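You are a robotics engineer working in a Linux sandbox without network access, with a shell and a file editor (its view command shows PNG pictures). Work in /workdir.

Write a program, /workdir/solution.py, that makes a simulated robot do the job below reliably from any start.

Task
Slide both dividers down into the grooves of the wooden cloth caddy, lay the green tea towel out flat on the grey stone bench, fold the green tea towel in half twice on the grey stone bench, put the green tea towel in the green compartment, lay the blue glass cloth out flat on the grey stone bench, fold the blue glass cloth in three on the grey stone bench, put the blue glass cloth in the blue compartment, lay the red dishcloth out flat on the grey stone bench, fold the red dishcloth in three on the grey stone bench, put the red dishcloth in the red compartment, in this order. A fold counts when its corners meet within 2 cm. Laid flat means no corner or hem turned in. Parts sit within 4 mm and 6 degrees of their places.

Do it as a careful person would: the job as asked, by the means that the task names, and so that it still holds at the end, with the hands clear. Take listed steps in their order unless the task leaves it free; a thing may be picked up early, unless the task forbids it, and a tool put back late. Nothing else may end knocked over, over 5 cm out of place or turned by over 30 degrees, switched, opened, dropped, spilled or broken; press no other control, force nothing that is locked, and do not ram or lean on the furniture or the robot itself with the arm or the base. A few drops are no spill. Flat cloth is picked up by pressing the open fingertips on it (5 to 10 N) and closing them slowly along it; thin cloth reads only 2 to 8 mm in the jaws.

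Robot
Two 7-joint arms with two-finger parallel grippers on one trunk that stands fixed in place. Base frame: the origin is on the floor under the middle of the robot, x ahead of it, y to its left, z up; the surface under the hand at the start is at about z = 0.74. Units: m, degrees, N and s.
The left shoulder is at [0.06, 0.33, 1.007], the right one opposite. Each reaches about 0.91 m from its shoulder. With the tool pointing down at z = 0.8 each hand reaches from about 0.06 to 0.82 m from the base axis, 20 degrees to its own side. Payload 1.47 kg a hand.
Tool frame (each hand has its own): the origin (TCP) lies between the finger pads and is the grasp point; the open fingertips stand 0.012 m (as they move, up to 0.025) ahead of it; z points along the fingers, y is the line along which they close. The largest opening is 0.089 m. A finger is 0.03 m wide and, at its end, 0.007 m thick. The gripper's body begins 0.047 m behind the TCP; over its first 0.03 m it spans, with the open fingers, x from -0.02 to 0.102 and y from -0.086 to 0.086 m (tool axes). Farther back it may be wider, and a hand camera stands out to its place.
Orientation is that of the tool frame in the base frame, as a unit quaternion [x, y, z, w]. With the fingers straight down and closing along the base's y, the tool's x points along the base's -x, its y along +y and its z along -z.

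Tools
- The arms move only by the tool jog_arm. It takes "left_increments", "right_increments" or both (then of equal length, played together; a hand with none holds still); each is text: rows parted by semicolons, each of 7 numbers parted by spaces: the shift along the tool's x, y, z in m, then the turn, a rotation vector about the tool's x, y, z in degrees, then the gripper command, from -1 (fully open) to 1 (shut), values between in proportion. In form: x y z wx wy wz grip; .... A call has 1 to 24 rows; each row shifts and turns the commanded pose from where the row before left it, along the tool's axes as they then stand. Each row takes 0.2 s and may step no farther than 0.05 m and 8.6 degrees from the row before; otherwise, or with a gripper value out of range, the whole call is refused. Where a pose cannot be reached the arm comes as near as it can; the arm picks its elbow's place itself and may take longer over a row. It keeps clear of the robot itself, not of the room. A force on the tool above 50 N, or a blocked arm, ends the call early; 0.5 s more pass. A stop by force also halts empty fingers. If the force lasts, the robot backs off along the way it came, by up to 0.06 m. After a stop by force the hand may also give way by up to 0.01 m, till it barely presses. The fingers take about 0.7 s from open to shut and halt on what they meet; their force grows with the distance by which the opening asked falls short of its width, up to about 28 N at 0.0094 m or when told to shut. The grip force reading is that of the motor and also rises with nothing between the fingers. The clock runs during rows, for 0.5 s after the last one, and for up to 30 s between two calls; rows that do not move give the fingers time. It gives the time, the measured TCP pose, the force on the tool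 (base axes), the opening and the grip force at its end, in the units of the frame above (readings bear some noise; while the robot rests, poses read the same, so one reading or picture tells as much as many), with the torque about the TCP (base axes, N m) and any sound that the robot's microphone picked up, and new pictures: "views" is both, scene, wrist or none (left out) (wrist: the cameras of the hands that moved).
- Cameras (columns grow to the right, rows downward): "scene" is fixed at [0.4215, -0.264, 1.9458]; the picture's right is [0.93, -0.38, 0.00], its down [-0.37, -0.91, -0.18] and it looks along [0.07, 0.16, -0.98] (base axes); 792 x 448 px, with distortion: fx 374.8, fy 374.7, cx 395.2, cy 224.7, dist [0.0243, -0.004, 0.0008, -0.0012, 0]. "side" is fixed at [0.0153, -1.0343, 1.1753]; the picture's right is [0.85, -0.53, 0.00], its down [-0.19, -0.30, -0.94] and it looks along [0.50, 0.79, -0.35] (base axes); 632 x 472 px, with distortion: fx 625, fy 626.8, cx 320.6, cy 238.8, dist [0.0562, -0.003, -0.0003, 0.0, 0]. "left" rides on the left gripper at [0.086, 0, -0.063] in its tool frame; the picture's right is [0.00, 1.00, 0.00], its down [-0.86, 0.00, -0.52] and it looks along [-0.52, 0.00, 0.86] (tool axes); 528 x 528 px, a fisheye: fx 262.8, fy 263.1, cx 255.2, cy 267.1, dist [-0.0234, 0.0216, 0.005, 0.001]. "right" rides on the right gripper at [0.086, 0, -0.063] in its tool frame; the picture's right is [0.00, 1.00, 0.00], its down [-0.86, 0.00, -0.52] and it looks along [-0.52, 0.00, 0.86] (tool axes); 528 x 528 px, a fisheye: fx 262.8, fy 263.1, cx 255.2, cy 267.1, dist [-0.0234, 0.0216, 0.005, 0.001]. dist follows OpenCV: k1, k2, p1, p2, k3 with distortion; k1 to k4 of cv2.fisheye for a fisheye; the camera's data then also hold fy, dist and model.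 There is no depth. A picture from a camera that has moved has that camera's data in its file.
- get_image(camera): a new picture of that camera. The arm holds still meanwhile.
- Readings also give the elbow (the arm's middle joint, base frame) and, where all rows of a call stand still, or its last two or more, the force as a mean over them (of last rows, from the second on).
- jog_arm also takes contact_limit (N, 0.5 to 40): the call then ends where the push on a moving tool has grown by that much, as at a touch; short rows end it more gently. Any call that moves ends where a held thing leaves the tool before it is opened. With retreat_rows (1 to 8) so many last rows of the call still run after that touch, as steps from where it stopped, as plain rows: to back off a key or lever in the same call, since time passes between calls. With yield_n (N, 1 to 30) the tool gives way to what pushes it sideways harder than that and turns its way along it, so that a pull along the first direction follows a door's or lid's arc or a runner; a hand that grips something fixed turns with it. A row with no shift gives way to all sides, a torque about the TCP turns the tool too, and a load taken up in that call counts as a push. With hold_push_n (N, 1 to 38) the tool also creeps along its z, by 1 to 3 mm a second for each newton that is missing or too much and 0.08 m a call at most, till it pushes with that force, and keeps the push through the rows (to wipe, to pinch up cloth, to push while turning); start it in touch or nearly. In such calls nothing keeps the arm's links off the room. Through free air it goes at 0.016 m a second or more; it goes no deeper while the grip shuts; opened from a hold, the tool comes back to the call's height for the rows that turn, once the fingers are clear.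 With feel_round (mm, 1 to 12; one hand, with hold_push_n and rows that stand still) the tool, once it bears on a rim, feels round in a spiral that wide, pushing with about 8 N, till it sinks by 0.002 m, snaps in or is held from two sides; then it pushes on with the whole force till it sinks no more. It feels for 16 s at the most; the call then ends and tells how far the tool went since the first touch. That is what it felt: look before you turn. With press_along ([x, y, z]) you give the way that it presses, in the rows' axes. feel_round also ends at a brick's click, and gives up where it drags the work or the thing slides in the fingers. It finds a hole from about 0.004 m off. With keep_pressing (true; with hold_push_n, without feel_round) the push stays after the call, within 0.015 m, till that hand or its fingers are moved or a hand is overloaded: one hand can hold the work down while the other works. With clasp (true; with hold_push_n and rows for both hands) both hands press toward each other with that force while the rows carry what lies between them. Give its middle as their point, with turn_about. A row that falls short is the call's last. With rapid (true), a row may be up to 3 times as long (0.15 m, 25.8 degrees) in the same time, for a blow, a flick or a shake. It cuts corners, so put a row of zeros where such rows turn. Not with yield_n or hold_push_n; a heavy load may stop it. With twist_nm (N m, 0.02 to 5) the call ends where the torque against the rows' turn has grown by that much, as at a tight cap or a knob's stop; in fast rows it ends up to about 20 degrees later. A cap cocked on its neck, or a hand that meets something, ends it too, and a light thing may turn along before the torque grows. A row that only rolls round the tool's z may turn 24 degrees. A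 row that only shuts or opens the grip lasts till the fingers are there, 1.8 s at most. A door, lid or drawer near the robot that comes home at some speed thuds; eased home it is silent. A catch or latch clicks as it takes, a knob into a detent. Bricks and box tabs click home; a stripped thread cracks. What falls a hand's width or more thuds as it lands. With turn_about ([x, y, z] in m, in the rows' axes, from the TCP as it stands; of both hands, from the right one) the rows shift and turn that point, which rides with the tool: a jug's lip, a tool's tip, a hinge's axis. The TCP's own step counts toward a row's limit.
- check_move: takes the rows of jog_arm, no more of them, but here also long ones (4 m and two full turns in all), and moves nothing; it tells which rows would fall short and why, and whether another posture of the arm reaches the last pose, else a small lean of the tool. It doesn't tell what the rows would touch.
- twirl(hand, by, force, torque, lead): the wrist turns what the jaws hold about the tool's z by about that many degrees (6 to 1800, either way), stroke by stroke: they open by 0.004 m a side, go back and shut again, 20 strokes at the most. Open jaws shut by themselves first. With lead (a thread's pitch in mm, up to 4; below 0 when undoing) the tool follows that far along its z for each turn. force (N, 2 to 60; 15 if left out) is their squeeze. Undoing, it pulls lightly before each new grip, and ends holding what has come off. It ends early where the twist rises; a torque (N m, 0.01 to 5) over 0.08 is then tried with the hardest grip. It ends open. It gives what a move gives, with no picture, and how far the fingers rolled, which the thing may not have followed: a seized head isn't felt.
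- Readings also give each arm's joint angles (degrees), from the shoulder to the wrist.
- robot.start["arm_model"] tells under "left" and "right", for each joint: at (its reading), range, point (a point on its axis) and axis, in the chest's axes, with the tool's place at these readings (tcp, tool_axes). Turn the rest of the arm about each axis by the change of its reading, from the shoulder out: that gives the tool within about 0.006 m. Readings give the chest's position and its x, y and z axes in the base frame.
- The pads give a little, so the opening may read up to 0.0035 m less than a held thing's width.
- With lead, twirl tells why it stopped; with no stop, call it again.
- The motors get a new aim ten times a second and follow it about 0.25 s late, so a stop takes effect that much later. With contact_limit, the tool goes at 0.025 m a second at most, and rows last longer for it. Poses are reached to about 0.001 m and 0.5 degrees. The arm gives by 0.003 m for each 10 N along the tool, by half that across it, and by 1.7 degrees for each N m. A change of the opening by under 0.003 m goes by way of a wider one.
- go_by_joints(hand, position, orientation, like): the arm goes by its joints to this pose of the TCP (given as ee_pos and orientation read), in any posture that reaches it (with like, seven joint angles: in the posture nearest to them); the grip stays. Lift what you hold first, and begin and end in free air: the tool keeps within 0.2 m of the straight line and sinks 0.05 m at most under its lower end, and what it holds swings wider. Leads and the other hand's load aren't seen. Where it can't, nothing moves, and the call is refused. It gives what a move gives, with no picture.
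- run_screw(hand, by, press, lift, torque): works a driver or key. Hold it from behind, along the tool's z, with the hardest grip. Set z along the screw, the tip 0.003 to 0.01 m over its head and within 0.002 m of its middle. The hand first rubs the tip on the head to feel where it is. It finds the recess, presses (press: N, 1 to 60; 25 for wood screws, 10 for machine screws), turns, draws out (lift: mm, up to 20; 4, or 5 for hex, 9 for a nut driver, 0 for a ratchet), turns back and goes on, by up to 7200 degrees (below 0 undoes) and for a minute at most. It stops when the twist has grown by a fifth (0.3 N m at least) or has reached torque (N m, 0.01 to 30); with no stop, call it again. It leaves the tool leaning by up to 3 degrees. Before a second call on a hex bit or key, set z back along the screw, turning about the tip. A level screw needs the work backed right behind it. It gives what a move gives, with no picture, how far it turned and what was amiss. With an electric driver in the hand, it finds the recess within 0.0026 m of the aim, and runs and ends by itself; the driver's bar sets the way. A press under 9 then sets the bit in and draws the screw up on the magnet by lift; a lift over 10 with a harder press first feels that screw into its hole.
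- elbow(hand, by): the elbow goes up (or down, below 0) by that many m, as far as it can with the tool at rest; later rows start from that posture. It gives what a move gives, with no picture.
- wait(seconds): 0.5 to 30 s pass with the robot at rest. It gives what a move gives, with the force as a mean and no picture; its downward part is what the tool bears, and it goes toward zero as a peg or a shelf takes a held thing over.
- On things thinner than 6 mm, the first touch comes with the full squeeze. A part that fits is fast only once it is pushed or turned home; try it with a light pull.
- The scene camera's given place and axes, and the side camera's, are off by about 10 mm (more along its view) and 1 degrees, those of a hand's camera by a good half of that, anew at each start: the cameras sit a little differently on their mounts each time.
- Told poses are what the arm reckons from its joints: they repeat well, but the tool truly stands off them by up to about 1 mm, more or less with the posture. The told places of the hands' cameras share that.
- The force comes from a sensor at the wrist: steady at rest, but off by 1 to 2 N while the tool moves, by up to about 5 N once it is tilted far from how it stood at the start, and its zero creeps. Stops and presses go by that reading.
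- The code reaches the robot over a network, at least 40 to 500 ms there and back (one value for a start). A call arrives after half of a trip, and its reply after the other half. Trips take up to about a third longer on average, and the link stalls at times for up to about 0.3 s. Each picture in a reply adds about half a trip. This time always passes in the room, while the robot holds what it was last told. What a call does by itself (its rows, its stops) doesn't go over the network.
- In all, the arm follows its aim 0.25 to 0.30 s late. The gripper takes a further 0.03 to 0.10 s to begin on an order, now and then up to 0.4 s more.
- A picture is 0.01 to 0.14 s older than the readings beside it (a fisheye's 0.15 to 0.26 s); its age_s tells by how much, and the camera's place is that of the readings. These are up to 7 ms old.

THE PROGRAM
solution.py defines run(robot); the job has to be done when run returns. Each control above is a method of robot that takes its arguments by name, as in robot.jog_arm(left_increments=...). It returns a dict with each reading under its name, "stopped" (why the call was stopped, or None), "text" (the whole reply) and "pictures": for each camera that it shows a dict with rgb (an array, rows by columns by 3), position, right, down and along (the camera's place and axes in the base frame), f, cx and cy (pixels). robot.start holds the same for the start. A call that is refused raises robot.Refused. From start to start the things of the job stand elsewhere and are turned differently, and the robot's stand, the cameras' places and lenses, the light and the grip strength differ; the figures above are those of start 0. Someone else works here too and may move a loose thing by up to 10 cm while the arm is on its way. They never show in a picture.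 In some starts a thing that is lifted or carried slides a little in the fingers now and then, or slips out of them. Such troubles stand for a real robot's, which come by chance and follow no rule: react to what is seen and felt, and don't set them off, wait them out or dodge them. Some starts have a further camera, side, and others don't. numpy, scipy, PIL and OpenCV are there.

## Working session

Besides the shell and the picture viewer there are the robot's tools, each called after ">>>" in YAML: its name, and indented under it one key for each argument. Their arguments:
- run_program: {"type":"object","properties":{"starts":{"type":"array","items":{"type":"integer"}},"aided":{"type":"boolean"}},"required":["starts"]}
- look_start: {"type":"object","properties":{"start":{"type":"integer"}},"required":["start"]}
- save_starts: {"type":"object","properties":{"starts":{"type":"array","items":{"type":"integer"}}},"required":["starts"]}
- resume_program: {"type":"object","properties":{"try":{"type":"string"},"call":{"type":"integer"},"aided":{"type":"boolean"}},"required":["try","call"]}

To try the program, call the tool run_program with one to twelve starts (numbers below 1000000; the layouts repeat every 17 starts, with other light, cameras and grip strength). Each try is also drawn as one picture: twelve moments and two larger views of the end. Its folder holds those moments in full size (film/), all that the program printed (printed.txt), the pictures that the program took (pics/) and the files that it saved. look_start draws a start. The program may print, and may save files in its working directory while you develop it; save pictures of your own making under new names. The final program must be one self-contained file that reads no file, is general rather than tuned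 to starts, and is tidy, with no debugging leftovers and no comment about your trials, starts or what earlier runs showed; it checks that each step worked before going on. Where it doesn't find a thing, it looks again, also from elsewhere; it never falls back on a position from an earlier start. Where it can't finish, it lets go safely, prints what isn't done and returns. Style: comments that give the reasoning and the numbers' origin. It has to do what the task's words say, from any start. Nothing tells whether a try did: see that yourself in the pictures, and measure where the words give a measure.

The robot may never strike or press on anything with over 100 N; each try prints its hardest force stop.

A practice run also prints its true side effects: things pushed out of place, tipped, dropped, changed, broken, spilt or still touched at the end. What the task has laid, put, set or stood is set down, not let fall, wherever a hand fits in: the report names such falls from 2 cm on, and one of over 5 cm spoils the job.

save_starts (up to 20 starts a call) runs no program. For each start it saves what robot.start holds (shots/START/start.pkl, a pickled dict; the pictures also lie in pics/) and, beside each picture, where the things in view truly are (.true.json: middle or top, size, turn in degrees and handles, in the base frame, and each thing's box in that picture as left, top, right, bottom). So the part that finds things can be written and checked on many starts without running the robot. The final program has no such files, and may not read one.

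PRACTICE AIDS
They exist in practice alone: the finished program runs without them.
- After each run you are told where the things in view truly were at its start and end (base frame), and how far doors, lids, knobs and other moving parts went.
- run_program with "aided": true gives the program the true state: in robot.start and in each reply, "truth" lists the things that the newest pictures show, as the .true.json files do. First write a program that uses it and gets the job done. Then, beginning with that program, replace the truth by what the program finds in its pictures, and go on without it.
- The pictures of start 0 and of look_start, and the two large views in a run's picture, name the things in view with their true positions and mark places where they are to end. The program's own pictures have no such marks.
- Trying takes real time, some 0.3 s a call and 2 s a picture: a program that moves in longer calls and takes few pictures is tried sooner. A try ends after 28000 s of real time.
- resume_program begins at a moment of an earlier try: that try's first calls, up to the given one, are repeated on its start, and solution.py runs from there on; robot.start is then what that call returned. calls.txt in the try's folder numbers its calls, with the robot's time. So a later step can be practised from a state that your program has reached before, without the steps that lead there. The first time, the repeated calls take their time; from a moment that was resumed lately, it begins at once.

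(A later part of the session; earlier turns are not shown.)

```bash
cd /workdir/runs; for d in 013_*; do echo "== $d"; grep -E "^(STATE|RESULT|TROUBLE|NO ROOM|STOWED)" $d/log.txt | sed 's/STATE //; s/stalls/s/; s/True/T/g; s/False/F/g; s/, /,/g' | cut -c1-130; done
```

```text
== 013_start51
== 013_start52
layout 1 blue flip 0
61 blue fill 0.31 true 0.31 s 0
72 blue fill 0.53 true 0.51 s 0
93 blue fill 0.75 true 0.71 s 0
106 blue fill 0.73 true 0.7 s 1
120 blue fill 0.8 true 0.76 s 2
NO ROOM 12 16 -0.011 {'l': (array([0.6008,0.16  ,0.7709]),207,array([-9.,-5.])),'r': (array([0.3943,0.17  ,0.7694]),127,array([0.,
NO ROOM 13 17 -0.011 {'l': (array([0.6008,0.16  ,0.7709]),207,array([-9.,-5.])),'r': (array([0.3943,0.17  ,0.7694]),127,array([0.,
NO ROOM 17 21 -0.011 {'l': (array([0.6008,0.16  ,0.7709]),207,array([-9.,-5.])),'r': (array([0.3943,0.17  ,0.7694]),127,array([0.,
NO ROOM 22 26 -0.011 {'l': (array([0.6008,0.16  ,0.7709]),207,array([-9.,-5.])),'r': (array([0.3943,0.17  ,0.7694]),127,array([0.,
NO ROOM 27 31 -0.011 {'l': (array([0.6008,0.16  ,0.7709]),207,array([-9.,-5.])),'r': (array([0.3943,0.17  ,0.7694]),127,array([0.,
TROUBLE there is no room for that move
122 blue fill 0.8 true 0.76 s 3
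NO ROOM 13 17 -0.012 {'l': (array([0.6015,0.1601,0.7709]),207,array([-9.,-5.])),'r': (array([0.3951,0.1706,0.7694]),125,array([0.,
NO ROOM 14 18 -0.012 {'l': (array([0.6015,0.1601,0.7709]),207,array([-9.,-5.])),'r': (array([0.3951,0.1706,0.7694]),125,array([0.,
NO ROOM 17 21 -0.012 {'l': (array([0.6015,0.1601,0.7709]),207,array([-9.,-5.])),'r': (array([0.3951,0.1706,0.7694]),125,array([0.,
NO ROOM 22 26 -0.012 {'l': (array([0.6015,0.1601,0.7709]),207,array([-9.,-5.])),'r': (array([0.3951,0.1706,0.7694]),125,array([0.,
NO ROOM 27 31 -0.012 {'l': (array([0.6015,0.1601,0.7709]),207,array([-9.,-5.])),'r': (array([0.3951,0.1706,0.7694]),125,array([0.,
TROUBLE there is no room for that move
124 blue fill 0.8 true 0.76 s 4
135 blue fill 0.38 true 0.38 s 0
147 blue fill 0.72 true 0.71 s 0
160 blue fill 0.94 true 0.91 s 0 len [223 237 233 236] wav 5 miss [4 9 7 2] open T ready T
166 blue fill 0.98 true 0.96 s 1 len [235 239 236 239] wav 4 miss [1 2 8 2] open T ready F
NO ROOM 19 23 -0.0 {'l': (array([ 0.3979,-0.0198, 0.7694]),236,array([0.,0.])),'r': (array([ 0.5986,-0.0394, 0.7694]),314,array([0
NO ROOM 22 26 -0.0 {'l': (array([ 0.3979,-0.0198, 0.7694]),236,array([0.,0.])),'r': (array([ 0.5986,-0.0394, 0.7694]),314,array([0
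NO ROOM 24 28 -0.0 {'l': (array([ 0.3979,-0.0198, 0.7694]),236,array([0.,0.])),'r': (array([ 0.5986,-0.0394, 0.7694]),314,array([0
NO ROOM 29 33 -0.0 {'l': (array([ 0.3979,-0.0198, 0.7694]),236,array([0.,0.])),'r': (array([ 0.5986,-0.0394, 0.7694]),314,array([0
NO ROOM 35 39 -0.0 {'l': (array([ 0.3979,-0.0198, 0.7694]),236,array([0.,0.])),'r': (array([ 0.5986,-0.0394, 0.7694]),314,array([0
TROUBLE there is no room for that move
168 blue fill 0.99 true 0.96 s 2 len [236 239 237 239] wav 4 miss [2 2 8 1] open T ready F
== 013_start53
layout 2 red flip 0
50 red fill 0.4 true 0.4 s 0
66 red fill 0.89 true 0.87 s 0 len [237 246 209 214] wav 12 miss [3 5 7 1] open F ready F
80 red fill 0.94 true 0.91 s 0 len [233 243 231 221] wav 6 miss [3 7 6 4] open T ready T
RESULT ('B',0,0) [[-20,1,13],[-21,2,10],[-27,-18,0],[9,-12,4]] [120. 246. 116. 232.]
107 red fill 0.96 true 0.93 s 0 len [243 244 228 221] wav 10 miss [4 4 4 3] open F ready T
121 red fill 0.96 true 0.93 s 1 len [229 244 237 225] wav 6 miss [7 6 3 3] open T ready T
RESULT ('B',30,0) [[-33,-12,14],[-13,3,30],[-8,4,0],[8,-7,1]] [135. 248. 117. 237.]
143 red fill 0.94 true 0.91 s 0 len [233 243 232 228] wav 10 miss [ 4 27  4  8] open F ready T
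155 red fill 0.93 true 0.91 s 1 len [235 244 229 219] wav 7 miss [ 5 21  3 13] open F ready T
173 red fill 0.91 true 0.88 s 2 len [221 245 239 212] wav 7 miss [ 1  0 24  7] open F ready T
189 red fill 0.75 true 0.72 s 3
203 red fill 0.76 true 0.74 s 4
216 red fill 0.46 true 0.45 s 0
228 red fill 0.45 true 0.44 s 1
241 red fill 0.8 true 0.78 s 0
TROUBLE stopped in row 18 (right hand): the held thing left the tool; the commanded pose is now the measured one
258 red fill 0.22 true 0.22 s 1
270 red fill 0.3 true 0.31 s 2
283 red fill 0.4 true 0.39 s 3
295 red fill 0.37 true 0.37 s 4
== 013_start54
layout 3 green flip 1
51 green fill 0.23 true 0.21 s 0
64 green fill 0.47 true 0.45 s 0
77 green fill 0.61 true 0.59 s 0
89 green fill 0.76 true 0.72 s 0
TROUBLE stopped in row 18 (right hand): the held thing left the tool; the commanded pose is now the measured one
100 green fill 0.24 true 0.22 s 1
TROUBLE the fingers did not catch the cloth
116 green fill 0.23 true 0.22 s 2
127 green fill 0.4 true 0.39 s 0
140 green fill 0.71 true 0.69 s 0
158 green fill 0.81 true 0.79 s 0 len [229 349 224 362] wav 9 miss [ 2  5 11  3] open F ready F
170 green fill 0.91 true 0.87 s 0 len [266 344 238 386] wav 8 miss [10 12  1  6] open F ready F
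TROUBLE stopped in row 3 (right hand): the held thing left the tool; the commanded pose is now the measured one
181 green fill 0.91 true 0.88 s 1 len [267 375 239 345] wav 5 miss [ 3 11  5  4] open F ready F
197 green fill 0.89 true 0.85 s 2 len [316 267 350 268] wav 5 miss [2 1 3 4] open F ready F
TROUBLE stopped in row 9 (left hand): the arm was blocked (forearm on something outside); the commanded pose is now the measured o
== 013_start55
layout 4 blue flip 1
55 blue fill 0.32 true 0.3 s 0
67 blue fill 0.55 true 0.55 s 0
81 blue fill 0.89 true 0.87 s 0 len [198 234 238 240] wav 5 miss [5 0 4 6] open F ready F
NO ROOM 31 35 -0.005 {'l': (array([0.6981,0.2448,0.7694]),43,array([0.,0.])),'r': (array([0.4981,0.2442,0.7717]),160,array([ 28.,-
NO ROOM 36 40 -0.005 {'l': (array([0.6981,0.2448,0.7694]),43,array([0.,0.])),'r': (array([0.4981,0.2442,0.7717]),160,array([ 28.,-
NO ROOM 38 42 -0.005 {'l': (array([0.6981,0.2448,0.7694]),43,array([0.,0.])),'r': (array([0.4981,0.2442,0.7717]),160,array([ 28.,-
NO ROOM 40 44 -0.005 {'l': (array([0.6981,0.2448,0.7694]),43,array([0.,0.])),'r': (array([0.4981,0.2442,0.7717]),160,array([ 28.,-
NO ROOM 44 49 -0.007 {'l': (array([0.6981,0.2448,0.7694]),43,array([0.,0.])),'r': (array([0.4981,0.2442,0.7717]),160,array([ 28.,-
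TROUBLE there is no room for that move
83 blue fill 0.9 true 0.87 s 1 len [197 234 238 240] wav 5 miss [6 0 4 6] open F ready F
NO ROOM 31 35 -0.005 {'l': (array([0.6983,0.2447,0.7694]),43,array([0.,0.])),'r': (array([0.498 ,0.2436,0.7717]),159,array([ 28.,-
NO ROOM 36 40 -0.005 {'l': (array([0.6983,0.2447,0.7694]),43,array([0.,0.])),'r': (array([0.498 ,0.2436,0.7717]),159,array([ 28.,-
NO ROOM 38 42 -0.005 {'l': (array([0.6983,0.2447,0.7694]),43,array([0.,0.])),'r': (array([0.498 ,0.2436,0.7717]),159,array([ 28.,-
NO ROOM 40 44 -0.005 {'l': (array([0.6983,0.2447,0.7694]),43,array([0.,0.])),'r': (array([0.498 ,0.2436,0.7717]),159,array([ 28.,-
NO ROOM 44 49 -0.007 {'l': (array([0.6983,0.2447,0.7694]),43,array([0.,0.])),'r': (array([0.498 ,0.2436,0.7717]),159,array([ 28.,-
TROUBLE there is no room for that move
85 blue fill 0.9 true 0.87 s 2 len [198 234 238 240] wav 5 miss [6 0 4 6] open F ready F
NO ROOM 31 35 -0.005 {'l': (array([0.6976,0.2444,0.7694]),42,array([0.,0.])),'r': (array([0.498 ,0.2441,0.7717]),159,array([ 28.,-
NO ROOM 36 40 -0.005 {'l': (array([0.6976,0.2444,0.7694]),42,array([0.,0.])),'r': (array([0.498 ,0.2441,0.7717]),159,array([ 28.,-
NO ROOM 38 42 -0.005 {'l': (array([0.6976,0.2444,0.7694]),42,array([0.,0.])),'r': (array([0.498 ,0.2441,0.7717]),159,array([ 28.,-
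NO ROOM 40 44 -0.005 {'l': (array([0.6976,0.2444,0.7694]),42,array([0.,0.])),'r': (array([0.498 ,0.2441,0.7717]),159,array([ 28.,-
NO ROOM 44 49 -0.008 {'l': (array([0.6976,0.2444,0.7694]),42,array([0.,0.])),'r': (array([0.498 ,0.2441,0.7717]),159,array([ 28.,-
TROUBLE there is no room for that move
87 blue fill 0.89 true 0.87 s 3 len [198 233 238 240] wav 5 miss [6 1 4 6] open F ready F
NO ROOM 31 35 -0.005 {'l': (array([0.6978,0.245 ,0.7694]),43,array([0.,0.])),'r': (array([0.498 ,0.2441,0.7717]),159,array([ 28.,-
NO ROOM 36 40 -0.005 {'l': (array([0.6978,0.245 ,0.7694]),43,array([0.,0.])),'r': (array([0.498 ,0.2441,0.7717]),159,array([ 28.,-
NO ROOM 38 42 -0.005 {'l': (array([0.6978,0.245 ,0.7694]),43,array([0.,0.])),'r': (array([0.498 ,0.2441,0.7717]),159,array([ 28.,-
NO ROOM 40 44 -0.005 {'l': (array([0.6978,0.245 ,0.7694]),43,array([0.,0.])),'r': (array([0.498 ,0.2441,0.7717]),159,array([ 28.,-
NO ROOM 44 49 -0.007 {'l': (array([0.6978,0.245 ,0.7694]),43,array([0.,0.])),'r': (array([0.498 ,0.2441,0.7717]),159,array([ 28.,-
TROUBLE there is no room for that move
89 blue fill 0.9 true 0.87 s 4 len [198 234 237 240] wav 5 miss [6 0 4 5] open F ready F
102 blue fill 0.47 true 0.45 s 0
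114 blue fill 0.65 true 0.65 s 0
130 blue fill 0.93 true 0.93 s 0 len [216 237 241 230] wav 4 miss [1 6 3 4] open F ready T
142 blue fill 0.94 true 0.94 s 1 len [222 238 240 228] wav 4 miss [4 7 4 5] open T ready F
NO ROOM 13 17 -0.01 {'l': (array([0.5402,0.1996,0.7709]),197,array([-10., -3.])),'r': (array([0.3387,0.2283,0.7694]),142,array([0.
NO ROOM 14 18 -0.01 {'l': (array([0.5402,0.1996,0.7709]),197,array([-10., -3.])),'r': (array([0.3387,0.2283,0.7694]),142,array([0.
NO ROOM 17 21 -0.01 {'l': (array([0.5402,0.1996,0.7709]),197,array([-10., -3.])),'r': (array([0.3387,0.2283,0.7694]),142,array([0.
NO ROOM 22 26 -0.01 {'l': (array([0.5402,0.1996,0.7709]),197,array([-10., -3.])),'r': (array([0.3387,0.2283,0.7694]),142,array([0.
NO ROOM 27 31 -0.01 {'l': (array([0.5402,0.1996,0.7709]),197,array([-10., -3.])),'r': (array([0.3387,0.2283,0.7694]),142,array([0.
TROUBLE there is no room for that move
144 blue fill 0.93 true 0.94 s 2 len [222 238 240 228] wav 4 miss [5 7 4 6] open T ready F
NO ROOM 13 17 -0.008 {'l': (array([0.5412,0.2013,0.7709]),195,array([-10., -3.])),'r': (array([0.3491,0.225 ,0.7709]),129,array([ 
NO ROOM 15 19 -0.008 {'l': (array([0.5412,0.2013,0.7709]),195,array([-10., -3.])),'r': (array([0.3491,0.225 ,0.7709]),129,array([ 
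NO ROOM 19 23 -0.008 {'l': (array([0.5412,0.2013,0.7709]),195,array([-10., -3.])),'r': (array([0.3491,0.225 ,0.7709]),129,array([ 
NO ROOM 23 27 -0.008 {'l': (array([0.5412,0.2013,0.7709]),195,array([-10., -3.])),'r': (array([0.3491,0.225 ,0.7709]),129,array([ 
NO ROOM 28 32 -0.008 {'l': (array([0.5412,0.2013,0.7709]),195,array([-10., -3.])),'r': (array([0.3491,0.225 ,0.7709]),129,array([ 
TROUBLE there is no room for that move
== 013_start56
layout 5 red flip 1
69 red fill 0.34 true 0.35 s 0
81 red fill 0.69 true 0.66 s 0
NO ROOM 13 17 -0.009 {'l': (array([0.5311,0.2134,0.7717]),202,array([-19., -8.])),'r': (array([0.3361,0.255 ,0.7694]),137,array([0
NO ROOM 14 18 -0.009 {'l': (array([0.5311,0.2134,0.7717]),202,array([-19., -8.])),'r': (array([0.3361,0.255 ,0.7694]),137,array([0
NO ROOM 17 21 -0.009 {'l': (array([0.5311,0.2134,0.7717]),202,array([-19., -8.])),'r': (array([0.3361,0.255 ,0.7694]),137,array([0
NO ROOM 22 26 -0.009 {'l': (array([0.5311,0.2134,0.7717]),202,array([-19., -8.])),'r': (array([0.3361,0.255 ,0.7694]),137,array([0
NO ROOM 27 31 -0.009 {'l': (array([0.5311,0.2134,0.7717]),202,array([-19., -8.])),'r': (array([0.3361,0.255 ,0.7694]),137,array([0
TROUBLE there is no room for that move
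83 red fill 0.69 true 0.66 s 1
NO ROOM 13 17 -0.002 {'l': (array([0.5343,0.2144,0.7694]),201,array([0.,0.])),'r': (array([0.3383,0.253 ,0.7717]),137,array([ 15.,
NO ROOM 16 20 -0.002 {'l': (array([0.5343,0.2144,0.7694]),201,array([0.,0.])),'r': (array([0.3383,0.253 ,0.7717]),137,array([ 15.,
NO ROOM 19 23 -0.002 {'l': (array([0.5343,0.2144,0.7694]),201,array([0.,0.])),'r': (array([0.3383,0.253 ,0.7717]),137,array([ 15.,
NO ROOM 23 27 -0.002 {'l': (array([0.5343,0.2144,0.7694]),201,array([0.,0.])),'r': (array([0.3383,0.253 ,0.7717]),137,array([ 15.,
NO ROOM 27 31 -0.002 {'l': (array([0.5343,0.2144,0.7694]),201,array([0.,0.])),'r': (array([0.3383,0.253 ,0.7717]),137,array([ 15.,
TROUBLE there is no room for that move
85 red fill 0.69 true 0.66 s 2
NO ROOM 13 17 -0.002 {'l': (array([0.5334,0.2142,0.7694]),202,array([0.,0.])),'r': (array([0.3386,0.2523,0.7717]),137,array([ 15.,
NO ROOM 16 20 -0.002 {'l': (array([0.5334,0.2142,0.7694]),202,array([0.,0.])),'r': (array([0.3386,0.2523,0.7717]),137,array([ 15.,
NO ROOM 19 23 -0.002 {'l': (array([0.5334,0.2142,0.7694]),202,array([0.,0.])),'r': (array([0.3386,0.2523,0.7717]),137,array([ 15.,
NO ROOM 23 27 -0.002 {'l': (array([0.5334,0.2142,0.7694]),202,array([0.,0.])),'r': (array([0.3386,0.2523,0.7717]),137,array([ 15.,
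NO ROOM 27 31 -0.002 {'l': (array([0.5334,0.2142,0.7694]),202,array([0.,0.])),'r': (array([0.3386,0.2523,0.7717]),137,array([ 15.,
TROUBLE there is no room for that move
87 red fill 0.69 true 0.66 s 3
NO ROOM 13 17 -0.009 {'l': (array([0.5308,0.2131,0.7717]),202,array([-19., -8.])),'r': (array([0.3362,0.2547,0.7694]),138,array([0
NO ROOM 14 18 -0.009 {'l': (array([0.5308,0.2131,0.7717]),202,array([-19., -8.])),'r': (array([0.3362,0.2547,0.7694]),138,array([0
NO ROOM 17 21 -0.009 {'l': (array([0.5308,0.2131,0.7717]),202,array([-19., -8.])),'r': (array([0.3362,0.2547,0.7694]),138,array([0
NO ROOM 22 26 -0.009 {'l': (array([0.5308,0.2131,0.7717]),202,array([-19., -8.])),'r': (array([0.3362,0.2547,0.7694]),138,array([0
NO ROOM 27 31 -0.009 {'l': (array([0.5308,0.2131,0.7717]),202,array([-19., -8.])),'r': (array([0.3362,0.2547,0.7694]),138,array([0
TROUBLE there is no room for that move
89 red fill 0.69 true 0.66 s 4
100 red fill 0.38 true 0.38 s 0
112 red fill 0.91 true 0.89 s 0 len [233 241 230 213] wav 8 miss [ 1  9  6 25] open F ready T
125 red fill 0.95 true 0.93 s 1 len [230 235 233 242] wav 7 miss [ 5  4 28  4] open T ready T
TROUBLE the fingers did not catch the cloth
143 red fill 0.94 true 0.91 s 2 len [222 230 238 244] wav 7 miss [ 2  6 30  5] open T ready F
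149 red fill 1.02 true 0.99 s 0 len [242 241 241 241] wav 3 miss [3 8 5 3] open T ready F
155 red fill 1.01 true 0.98 s 1 len [241 239 238 241] wav 2 miss [3 0 4 3] open T ready F
== 013_start57
layout 6 green flip 0
50 green fill 0.3 true 0.22 s 0
NO ROOM 1 14 -0.002 {'l': (array([0.7141,0.0863,1.0235]),148,array([  7.,-19.])),'r': (array([0.7112,0.0058,1.0231]),196,array([14
TROUBLE there is no room for that move
58 green fill 0.29 true 0.23 s 1
71 green fill 0.41 true 0.4 s 0
83 green fill 0.74 true 0.71 s 0
95 green fill 0.75 true 0.71 s 1
NO ROOM 29 33 -0.006 {'l': (array([0.5402,0.1737,0.7694]),55,array([0.,0.])),'r': (array([0.3369,0.1653,0.7709]),140,array([ 8.,-6
NO ROOM 30 34 -0.006 {'l': (array([0.5402,0.1737,0.7694]),55,array([0.,0.])),'r': (array([0.3369,0.1653,0.7709]),140,array([ 8.,-6
NO ROOM 32 36 -0.006 {'l': (array([0.5402,0.1737,0.7694]),55,array([0.,0.])),'r': (array([0.3369,0.1653,0.7709]),140,array([ 8.,-6
NO ROOM 38 42 -0.006 {'l': (array([0.5402,0.1737,0.7694]),55,array([0.,0.])),'r': (array([0.3369,0.1653,0.7709]),140,array([ 8.,-6
NO ROOM 43 47 -0.006 {'l': (array([0.5402,0.1737,0.7694]),55,array([0.,0.])),'r': (array([0.3369,0.1653,0.7709]),140,array([ 8.,-6
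TROUBLE there is no room for that move
97 green fill 0.75 true 0.71 s 2
109 green fill 0.6 true 0.58 s 3
121 green fill 0.87 true 0.82 s 0 len [332 242 335 283] wav 18 miss [ 6  0 15 18] open F ready F
134 green fill 0.88 true 0.85 s 1 len [267 332 264 331] wav 7 miss [12  1  3 17] open F ready F
146 green fill 0.87 true 0.83 s 2 len [256 325 256 359] wav 16 miss [16  2  8 18] open F ready F
162 green fill 0.85 true 0.82 s 3 len [236 367 276 315] wav 12 miss [11 10 33  1] open F ready T
176 green fill 0.93 true 0.89 s 4 len [340 272 351 261] wav 15 miss [4 1 7 3] open F ready F
== 013_start58
layout 7 blue flip 0
53 blue fill 0.29 true 0.3 s 0
64 blue fill 0.47 true 0.47 s 0
76 blue fill 0.42 true 0.4 s 1
88 blue fill 0.38 true 0.39 s 2
100 blue fill 0.61 true 0.57 s 0
113 blue fill 0.95 true 0.92 s 0 len [240 234 223 235] wav 5 miss [8 6 2 5] open T ready T
119 blue fill 0.98 true 0.96 s 1 len [246 235 227 237] wav 6 miss [5 5 2 5] open T ready F
132 blue fill 0.99 true 0.97 s 2 len [232 243 236 241] wav 3 miss [5 2 5 4] open T ready F
144 blue fill 0.97 true 0.96 s 3 len [226 244 241 234] wav 5 miss [2 3 6 4] open T ready T
RESULT ('B',0,0) [[-31,1,18],[-40,20,12],[-32,-18,5],[-4,-7,2]] [105. 249. 104. 243.]
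172 blue fill 0.6 true 0.6 s 0
184 blue fill 0.92 true 0.92 s 0 len [217 246 229 228] wav 8 miss [5 3 5 2] open F ready T
201 blue fill 0.94 true 0.93 s 1 len [227 240 219 244] wav 4 miss [9 1 7 1] open F ready F
225 blue fill 0.8 true 0.79 s 2
237 blue fill 0.66 true 0.64 s 3
TROUBLE the fingers did not catch the cloth
255 blue fill 0.64 true 0.61 s 4
267 blue fill 0.33 true 0.33 s 0
279 blue fill 0.64 true 0.64 s 0
293 blue fill 0.76 true 0.74 s 0
305 blue fill 0.71 true 0.69 s 1
NO ROOM 12 16 -0.009 {'l': (array([0.5309,0.1975,0.7709]),193,array([-10., -2.])),'r': (array([0.3318,0.2303,0.7694]),152,array([0
NO ROOM 14 18 -0.009 {'l': (array([0.5309,0.1975,0.7709]),193,array([-10., -2.])),'r': (array([0.3318,0.2303,0.7694]),152,array([0
NO ROOM 17 21 -0.009 {'l': (array([0.5309,0.1975,0.7709]),193,array([-10., -2.])),'r': (array([0.3318,0.2303,0.7694]),152,array([0
NO ROOM 22 26 -0.009 {'l': (array([0.5309,0.1975,0.7709]),193,array([-10., -2.])),'r': (array([0.3318,0.2303,0.7694]),152,array([0
NO ROOM 27 31 -0.009 {'l': (array([0.5309,0.1975,0.7709]),193,array([-10., -2.])),'r': (array([0.3318,0.2303,0.7694]),152,array([0
TROUBLE there is no room for that move
307 blue fill 0.71 true 0.69 s 2
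NO ROOM 13 17 -0.009 {'l': (array([0.5305,0.1976,0.7709]),192,array([-10., -2.])),'r': (array([0.3317,0.2307,0.7694]),152,array([0
NO ROOM 14 18 -0.009 {'l': (array([0.5305,0.1976,0.7709]),192,array([-10., -2.])),'r': (array([0.3317,0.2307,0.7694]),152,array([0
NO ROOM 17 21 -0.009 {'l': (array([0.5305,0.1976,0.7709]),192,array([-10., -2.])),'r': (array([0.3317,0.2307,0.7694]),152,array([0
NO ROOM 22 26 -0.009 {'l': (array([0.5305,0.1976,0.7709]),192,array([-10., -2.])),'r': (array([0.3317,0.2307,0.7694]),152,array([0
NO ROOM 27 31 -0.009 {'l': (array([0.5305,0.1976,0.7709]),192,array([-10., -2.])),'r': (array([0.3317,0.2307,0.7694]),152,array([0
TROUBLE there is no room for that move
309 blue fill 0.71 true 0.69 s 3
NO ROOM 13 17 -0.009 {'l': (array([0.5382,0.199 ,0.7694]),215,array([0.,0.])),'r': (array([0.3377,0.2272,0.7709]),151,array([ 9.,-
NO ROOM 14 18 -0.009 {'l': (array([0.5382,0.199 ,0.7694]),215,array([0.,0.])),'r': (array([0.3377,0.2272,0.7709]),151,array([ 9.,-
NO ROOM 17 21 -0.009 {'l': (array([0.5382,0.199 ,0.7694]),215,array([0.,0.])),'r': (array([0.3377,0.2272,0.7709]),151,array([ 9.,-
NO ROOM 22 26 -0.009 {'l': (array([0.5382,0.199 ,0.7694]),215,array([0.,0.])),'r': (array([0.3377,0.2272,0.7709]),151,array([ 9.,-
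NO ROOM 27 31 -0.009 {'l': (array([0.5382,0.199 ,0.7694]),215,array([0.,0.])),'r': (array([0.3377,0.2272,0.7709]),151,array([ 9.,-
TROUBLE there is no room for that move
== 013_start59
layout 8 red flip 0
51 red fill 0.34 true 0.33 s 0
63 red fill 0.41 true 0.39 s 0
76 red fill 0.75 true 0.74 s 0
88 red fill 0.73 true 0.72 s 1
99 red fill 0.75 true 0.74 s 2
111 red fill 0.63 true 0.6 s 3
123 red fill 0.38 true 0.39 s 4
134 red fill 0.4 true 0.41 s 0
148 red fill 0.45 true 0.45 s 0
160 red fill 0.47 true 0.48 s 1
176 red fill 0.84 true 0.82 s 0 len [208 196 242 242] wav 9 miss [12  3 21 10] open F ready F
196 red fill 0.93 true 0.93 s 0 len [228 238 237 224] wav 5 miss [7 5 9 4] open T ready T
== 013_start60
layout 9 green flip 1
49 green fill 0.17 true 0.17 s 0
61 green fill 0.42 true 0.4 s 0
74 green fill 0.48 true 0.47 s 0
88 green fill 0.57 true 0.57 s 0
102 green fill 0.97 true 0.93 s 0 len [355 274 368 258] wav 5 miss [0 1 6 4] open F ready F
114 green fill 1.0 true 0.95 s 1 len [268 384 268 362] wav 10 miss [0 7 7 8] open F ready T
TROUBLE stopped in row 17 (right hand): the held thing left the tool; the commanded pose is now the measured one
125 green fill 0.34 true 0.32 s 2
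137 green fill 0.38 true 0.36 s 3
150 green fill 0.63 true 0.59 s 4
162 green fill 0.31 true 0.29 s 0
174 green fill 0.63 true 0.61 s 0
188 green fill 0.99 true 0.94 s 0 len [265 369 264 382] wav 4 miss [4 2 3 8] open T ready F
```

```bash
cd /workdir/dev; ls; ls src; wc -l src/*.py
```

```text
base0.py
build.py
devlog.py
e1.py
e2.py
e3.py
e4.py
e5.py
e6.py
e7.py
e8.py
fake.py
fake2.py
kin0.py
lay.py
lg.py
lib.py
mont.py
src
t.py
tipdata.py
tools.py
a_motion.py
b_vision.py
c_caddy.py
d_outline.py
e_work.py
f_dividers.py
g_hands.py
h_cloth.py
  292 src/a_motion.py
   90 src/b_vision.py
  226 src/c_caddy.py
  113 src/d_outline.py
  106 src/e_work.py
  118 src/f_dividers.py
  169 src/g_hands.py
  198 src/h_cloth.py
 1312 total
```

```bash
cd /workdir/dev; cat src/a_motion.py src/b_vision.py
```

```text
import time

import cv2
import numpy as np
from scipy import ndimage
from scipy.optimize import least_squares
from scipy.spatial.transform import Rotation

HANDS = ("left", "right")
OTHER = {"left": "right", "right": "left"}
SIDE = {"left": 1.0, "right": -1.0}
FULL_GAP = 0.089
UPPER_ARM, FOREARM = 0.298, 0.351
BENCH_Z = 0.74
UP = np.array([0.0, 0.0, 1.0])


class Trouble(Exception):
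    """A step went wrong in a way that calls for a new look and a new attempt."""


class NoRoom(Trouble):
    """A move was not begun, because an arm would have hit something."""


# ---------------------------------------------------------------- geometry

def norm(v):
    return float(np.linalg.norm(v))


def unit(v):
    return np.asarray(v, float) / max(norm(v), 1e-9)


def heading(deg):
    return np.array([np.cos(np.radians(deg)), np.sin(np.radians(deg))])


def bearing(v):
    return float(np.degrees(np.arctan2(v[1], v[0])))


def across(v):
    return np.array([-v[1], v[0]])


def wrap(deg, period=360.0):
    return (deg + period / 2) % period - period / 2


def at(xy, z):
    """Plan positions (one or many) lifted to the height z."""
    xy = np.asarray(xy, float)[..., :2]
    return np.concatenate([xy, np.broadcast_to(z, xy.shape[:-1])[..., None]], axis=-1)


def turned(rotvec_deg):
    return cv2.Rodrigues(np.radians(np.asarray(rotvec_deg, float)))[0]


def tool_axes(yaw, lean=(0.0, 0.0)):
    """Fingers down, turned by yaw, then swung |lean| degrees toward the plan direction lean.

    The camera then looks toward heading(yaw) and the jaws close across that direction.
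    """
    return turned([lean[1], -lean[0], 0]) @ turned([0, 0, yaw]) @ np.diag([-1.0, 1.0, -1.0])


def tip_length(gap):
    """Fingertips ahead of the TCP: an arc from 25 mm (shut) to 12 mm (open), per the data sheet."""
    return 0.025 - 0.013 * (gap / FULL_GAP) ** 2.6


class Pose:
    """Where a hand is or shall go. yaw is not wrapped, so that it also tells the way round."""

    def __init__(self, p, yaw, lean=(0.0, 0.0), gap=0.0):
        self.p, self.yaw = np.array(p, float), float(yaw)
        self.lean, self.gap = np.array(lean, float), float(gap)

    def but(self, **changes):
        return Pose(**{**vars(self), **changes})

    def shifted(self, by):
        return self.but(p=self.p + by)

    def toward(self, goal, part):
        return Pose(**{k: v + (vars(goal)[k] - v) * part for k, v in vars(self).items()})

    @property
    def axes(self):
        return tool_axes(self.yaw, self.lean)

    @property
    def tip(self):
        return self.p + self.axes[:, 2] * tip_length(self.gap)


def tip_pose(tip, yaw, lean=(0.0, 0.0), gap=0.0):
    """The pose that brings the point between the fingertips to tip."""
    return Pose(np.asarray(tip) - tool_axes(yaw, lean)[:, 2] * tip_length(gap), yaw, lean, gap)


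# ---------------------------------------------------------------- arms

class Arms:
    """Turns poses in the base frame into rows of jog_arm, and keeps the newest readings."""

    def __init__(self, robot):
        self.robot, self.read = robot, robot.start
        chest = np.array(self.read["chest position"])
        model = robot.start["arm_model"]
        self.shoulder = {h: chest + model[h]["point"][0] for h in HANDS}
        # The arms are mirror images: their first and last joints count in opposite senses.
        self.sense = {h: model[h]["axis"][0][2] for h in HANDS}
        self.asked_gap = {h: FULL_GAP for h in HANDS}

    def gap(self, hand):
        return self.read[hand + "_finger_gap"]

    def force(self, hand):
        return np.array(self.read[hand + "_contact_force"])

    def axes(self, hand):
        return Rotation.from_quat(self.read[hand + "_orientation"]).as_matrix()

    def pose(self, hand):
        p, axes = np.array(self.read[hand + "_ee_pos"]), self.axes(hand)
        lean = unit(axes[:2, 2]) * np.degrees(np.arctan2(norm(axes[:2, 2]), -axes[2, 2]))
        yaw = bearing(-(turned([lean[1], -lean[0], 0]).T @ axes)[:, 0])
        by_wrist = self.middle_yaw(hand, p) - self.sense[hand] * self.read[hand + "_joint angles"][6]
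        return Pose(p, by_wrist + wrap(yaw - by_wrist), lean, self.asked_gap[hand])

    def middle_yaw(self, hand, p):
        """The yaw at which the last joint stands mid-range; it turns 175 degrees either way."""
        return bearing(np.asarray(p)[:2] - self.shoulder[hand][:2]) + 180

    def yaws(self, hand, p, yaw, period=180.0, slack=25.0):
        """All yaws equal to this one, up to period, that leave the last joint some slack."""
        middle = self.middle_yaw(hand, p)
        options = middle + wrap(yaw - middle, period) + period * np.arange(-2, 3)
        return [float(y) for y in options if abs(y - middle) <= 175 - slack]

    def wrist(self, hand, pose):
        """By arm_model it lies 0.247 m behind the TCP and 0.076 m off the tool's axis, on the near side."""
        along = pose.axes[:, 2]
        behind = pose.p - 0.247 * along
        radial = unit(behind[:2] - self.shoulder[hand][:2])
        return behind - 0.076 * unit(np.cross(along, [-radial[1], radial[0], 0]))

    def stretch(self, hand, pose):
        """Distance from shoulder to wrist: 0.644 m when the arm is straight."""
        return norm(self.wrist(hand, pose) - self.shoulder[hand])

    def body(self, hand, pose):
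        """Centres and radii of spheres that cover the hand and, with the elbow upright, the forearm."""
        finger, link = pose.gap / 2 + 0.005, 0.03 + 0.4 * pose.gap
        parts = np.array([[0, finger, 0, 0.017], [0, -finger, 0, 0.017], [0, link, -0.05, 0.022],
                          [0, -link, -0.05, 0.022], [0.086, 0, -0.066, 0.024], [-0.045, 0, -0.07, 0.022],
                          [0, 0.02, -0.1, 0.043], [0, -0.02, -0.1, 0.043], [0, 0, -0.16, 0.05], [0, 0, -0.235, 0.058]])
        wrist = self.wrist(hand, pose)
        out = wrist - self.shoulder[hand]
        part = (UPPER_ARM ** 2 - FOREARM ** 2 + out @ out) / (2 * out @ out)
        rise = np.sqrt(max(UPPER_ARM ** 2 - part ** 2 * out @ out, 0))
        elbow = self.shoulder[hand] + part * out + rise * unit(UP - out * out[2] / (out @ out))
        return (np.vstack([pose.p + parts[:, :3] @ pose.axes.T, np.linspace(wrist, elbow, 5)]),
                np.r_[parts[:, 3], np.linspace(0.06, 0.08, 5)])

    def margins(self, poses):
        """The distances that the arms keep from each other and from the room, with these poses."""
        bodies = {h: self.body(h, poses.get(h) or self.pose(h)) for h in HANDS}
        (left, left_radii), (right, right_radii) = bodies.values()
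        apart = np.linalg.norm(left[:, None] - right, axis=-1) - left_radii[:, None] - right_radii
        # The fingers, first in a body, are there to touch things.
        room = [self.room_around(bodies[h][0][2:]) - bodies[h][1][2:] for h in poses]
        # The elbow, last in a body, has its housing on one side, out to 0.115 m, and it wanders.
        return np.concatenate([apart.min(axis=0), *room, [r[-1] - 0.06 for r in room]])

    def clearance(self, poses):
        return float(self.margins(poses).min())

    def room_around(self, points):
        """How far each point is from what stands in the room."""
        raise NotImplementedError

    def check_way(self, track):
        """The robot's own guard knows neither the room nor the cameras on the hands."""
        least = min(0.0, self.clearance(track[0]) - 0.003)
        if any(self.clearance(poses) < least for poses in track[1:]):
            DEV.log("NO ROOM", np.argmin([self.clearance(p) for p in track]), len(track), round(min(self.clearance(p) for p in track), 3), {h[0]: (p.p, round(p.yaw), p.lean.round()) for h, p in track[-1].items()})  #DEV
            raise NoRoom("there is no room for that move")

    def reaches(self, hand, pose):
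        return 0.16 < self.stretch(hand, pose) < 0.632

    def within_reach(self, hand, pose):
        """The pose, leaning outward about the fingertips no more than the arm needs."""
        outward = heading(self.middle_yaw(hand, pose.p) - 180)
        for degrees in range(0, 56, 2):
            option = tip_pose(pose.tip, pose.yaw, pose.lean + outward * degrees, pose.gap)
            if self.stretch(hand, option) < 0.625:
                break
        return option

    def play(self, rows, **options):
        """rows: for each hand a list of (shift, turn, opening) in tool axes."""
        text = {h + "_increments": "; ".join(
            " ".join(f"{v:.5f}" for v in (*shift, *turn, np.clip(1 - 2 * gap / FULL_GAP, -1, 1)))
            for shift, turn, gap in rows[h]) for h in rows}
        self.read = self.robot.jog_arm(**text, **options)
        for hand in rows:
            self.asked_gap[hand] = rows[hand][-1][2]
        return self.read["stopped"]

    def track(self, waypoints, speed):
        """Poses row by row, on straight lines from where the hands are through waypoints ({hand: Pose})."""
        hands = [h for h in HANDS if any(h in w for w in waypoints)]
        track = [{h: self.pose(h) for h in hands}]
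        for waypoint in waypoints:
            start = track[-1]
            goal = {**start, **waypoint}
            # A row lasts 0.2 s and may hold 0.05 m and 8.6 degrees.
            count = max(max(norm(goal[h].p - start[h].p) / (0.2 * speed),
                            norm([goal[h].yaw - start[h].yaw, *(goal[h].lean - start[h].lean)]) / 8.0)
                        for h in hands)
            count = max(1, int(np.ceil(count)))
            track += [{h: start[h].toward(goal[h], (i + 1) / count) for h in hands} for i in range(count)]
        return track

    def eased(self, track):
        """The track with the same fingertips, but the wrists swung as far as reach and room demand."""
        def posed(change):
            return {h: tip_pose(p.tip, p.yaw + c[0], p.lean + c[1:], p.gap)
                    for (h, p), c in zip(wanted.items(), change.reshape(-1, 3))}

        def faults(change):
            poses = posed(change)
            limits = [(self.stretch(h, p) - 0.618, 0.22 - self.stretch(h, p),
                       (abs(p.yaw - self.middle_yaw(h, p.p)) - 158) / 1000) for h, p in poses.items()]
            excess = np.maximum(np.r_[np.ravel(limits), 0.012 - self.margins(poses)], 0)
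            return np.r_[excess / 0.003, change / 30, (change - before) / 40]

        out, before = track[:1], np.zeros(3 * len(track[0]))
        for wanted in track[1:]:
            if norm(faults(before)) > 0.01:
                before = least_squares(faults, before, method="lm", ftol=1e-3, max_nfev=60).x
            out.append(posed(before))
        return out

    def carry(self, *waypoints, speed=0.24, **options):
        """Like move, where only the fingertips' way matters."""
        return self.move(*self.eased(self.track(waypoints, 0.9 * speed))[1:], speed=speed, **options)

    def move(self, *waypoints, speed=0.24, **options):
        """Go through waypoints in straight lines. Tells whether a touch ended it."""
        track = self.track(waypoints, speed)
        hands = list(track[0])
        self.check_way(track)
        for first in range(0, len(track) - 1, 24):
            part = track[first:first + 25]
            rows = {h: [(a[h].axes.T @ (b[h].p - a[h].p),
                         Rotation.from_matrix(a[h].axes.T @ b[h].axes).as_rotvec(degrees=True), b[h].gap)
                        for a, b in zip(part, part[1:])] for h in hands}
            stopped = self.play(rows, **options)
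            if stopped and "contact_limit" in options:
                return True
            if stopped:
                raise Trouble(stopped)
        return False

    def go(self, hand, *poses, **options):
        return self.move(*({hand: pose} for pose in poses), **options)

    def set_gap(self, gaps):
        self.play({h: [(np.zeros(3), np.zeros(3), gap)] for h, gap in gaps.items()})

    def swing(self, hand, pose):
        """Go there through free air and arrive with the elbow upright, where it clears the walls.
        Straight moves let the elbow wander, so every cycle of work holds one of these."""
        self.check_way([{hand: self.pose(hand).toward(pose, part)} for part in np.linspace(0, 1, 10)])
        middle, sense = self.middle_yaw(hand, pose.p), self.sense[hand]
        upright = [sense * (middle - 180), 10.0, 0.0, 100.0, 0.0, 80.0, sense * (middle - pose.yaw)]
        try:
            self.read = self.robot.go_by_joints(hand=hand, position=pose.p.tolist(), like=upright,
                                                orientation=Rotation.from_matrix(pose.axes).as_quat().tolist())
        except self.robot.Refused as e:  #DEV
            DEV.log("SWING REFUSED", e); self.go(hand, pose.but(gap=self.asked_gap[hand]))  #DEV
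        except self.robot.Refused:
            self.go(hand, pose.but(gap=self.asked_gap[hand]))
        if self.read["stopped"]:
            raise Trouble(self.read["stopped"])
# ---------------------------------------------------------------- pictures

class View:
    """A picture with its camera. mount (shift in m, turn in degrees, in the camera's own axes)
    corrects the told place of the camera."""

    def __init__(self, picture, mount=np.zeros(6)):
        self.picture, self.rgb = picture, picture["rgb"]
        told = np.array([picture[k] for k in ("right", "down", "along")], float).T
        told = Rotation.from_matrix(told).as_matrix()
        self.position = np.asarray(picture["position"], float) + told @ mount[:3]
        self.axes = told @ turned(mount[3:])
        self.fisheye = picture.get("model") == "fisheye"

    def pixels(self, points):
        """Columns and rows of points in the base frame; far off the picture for what is not in view."""
        pic = self.picture
        q = (np.asarray(points, float) - self.position) @ self.axes
        k = np.r_[pic.get("dist", []), np.zeros(5)]
        off_axis = np.hypot(q[..., 0], q[..., 1]) + 1e-12
        angle = np.arctan2(off_axis, q[..., 2])
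        if self.fisheye:
            a2 = angle ** 2
            scale = angle * (1 + a2 * (k[0] + a2 * (k[1] + a2 * (k[2] + a2 * k[3])))) / off_axis
            x, y = q[..., 0] * scale, q[..., 1] * scale
        else:
            depth = np.maximum(q[..., 2], 1e-3)
            u, v = q[..., 0] / depth, q[..., 1] / depth
            r2 = u * u + v * v
            scale = 1 + r2 * (k[0] + r2 * (k[1] + r2 * k[4]))
            x = u * scale + 2 * k[2] * u * v + k[3] * (r2 + 2 * u * u)
            y = v * scale + 2 * k[3] * u * v + k[2] * (r2 + 2 * v * v)
        out = np.stack([pic["f"] * x + pic["cx"], pic.get("fy", pic["f"]) * y + pic["cy"]], axis=-1)
        out[angle > 1.05] = -1000  # the fisheye's picture circle ends about 61 degrees off its axis
        return out

    def sample(self, points, layer=None):
        """The picture (or a layer of its size) at a two-dimensional array of points."""
        layer = self.rgb if layer is None else layer
        return cv2.remap(layer.astype(np.float32), self.pixels(points).astype(np.float32), None, cv2.INTER_LINEAR)

    def sees(self, points):
        """Which points are in the picture and, for a hand's camera, above the fingers in it."""
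        px = self.pixels(points)
        rows, columns = self.rgb.shape[:2]
        last_row = self.picture["cy"] + 0.10 * self.picture["f"] if self.fisheye else rows - 2
        return (px[..., 0] > 1) & (px[..., 0] < columns - 2) & (px[..., 1] > 1) & (px[..., 1] < last_row)


class Grid:
    """A patch of a level plane, for seeing pictures from straight above. Rows go along x."""

    def __init__(self, low, high, z, cell):
        self.low, self.cell = np.array(low, float), cell
        x, y = (np.arange(low[i], high[i], cell) for i in (0, 1))
        self.xy = np.stack(np.meshgrid(x, y, indexing="ij"), axis=-1)
        self.points = at(self.xy, z)

    def value(self, layer, xy):
        index = (np.asarray(xy) - self.low) / self.cell
        flat = index.reshape(-1, 2).T
        return ndimage.map_coordinates(layer.astype(np.float32), flat, order=1).reshape(index.shape[:-1])

    def disc(self, radius):
        size = 2 * int(round(radius / self.cell)) + 1
        return cv2.getStructuringElement(cv2.MORPH_ELLIPSE, (size, size))


def balanced(picture):
    """The picture with its colour cast and exposure taken out: the stone becomes a grey of 120."""
    view = View(picture)
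    grid = Grid((0.34, -0.95), (0.78, 0.48), BENCH_Z, 0.008)
    distance = np.linalg.norm(grid.points - view.position, axis=-1)
    rgb = view.sample(grid.points)[view.sees(grid.points) & (distance < 2.5 * (view.position[2] - BENCH_Z))]
    pale = rgb[(rgb.min(axis=1) > 0.72 * rgb.max(axis=1)) & (rgb.min(axis=1) > 25)]
    if len(pale) < 30:
        return picture
    return {**picture, "rgb": (picture["rgb"] * (120 / np.median(pale, axis=0))).astype(np.float32)}


def tint(rgb, colour):
    """How strongly a pixel shows the colour, whatever the brightness: about 0 for stone, walls and
    white, 0.3 to 0.6 for the dyed cloths and the caddy's floors."""
    r, g, b = np.moveaxis(np.asarray(rgb, np.float32), -1, 0)
    if colour == "green":
        return (g - np.maximum(r, b)) / (g + 8)
    if colour == "blue":
        return (b - np.maximum(r, g)) / (b + 8)
    # Wood is reddish too, but its green stands well above its blue.
    return (r - g - 1.5 * np.abs(g - b)) / (r + 8)
```

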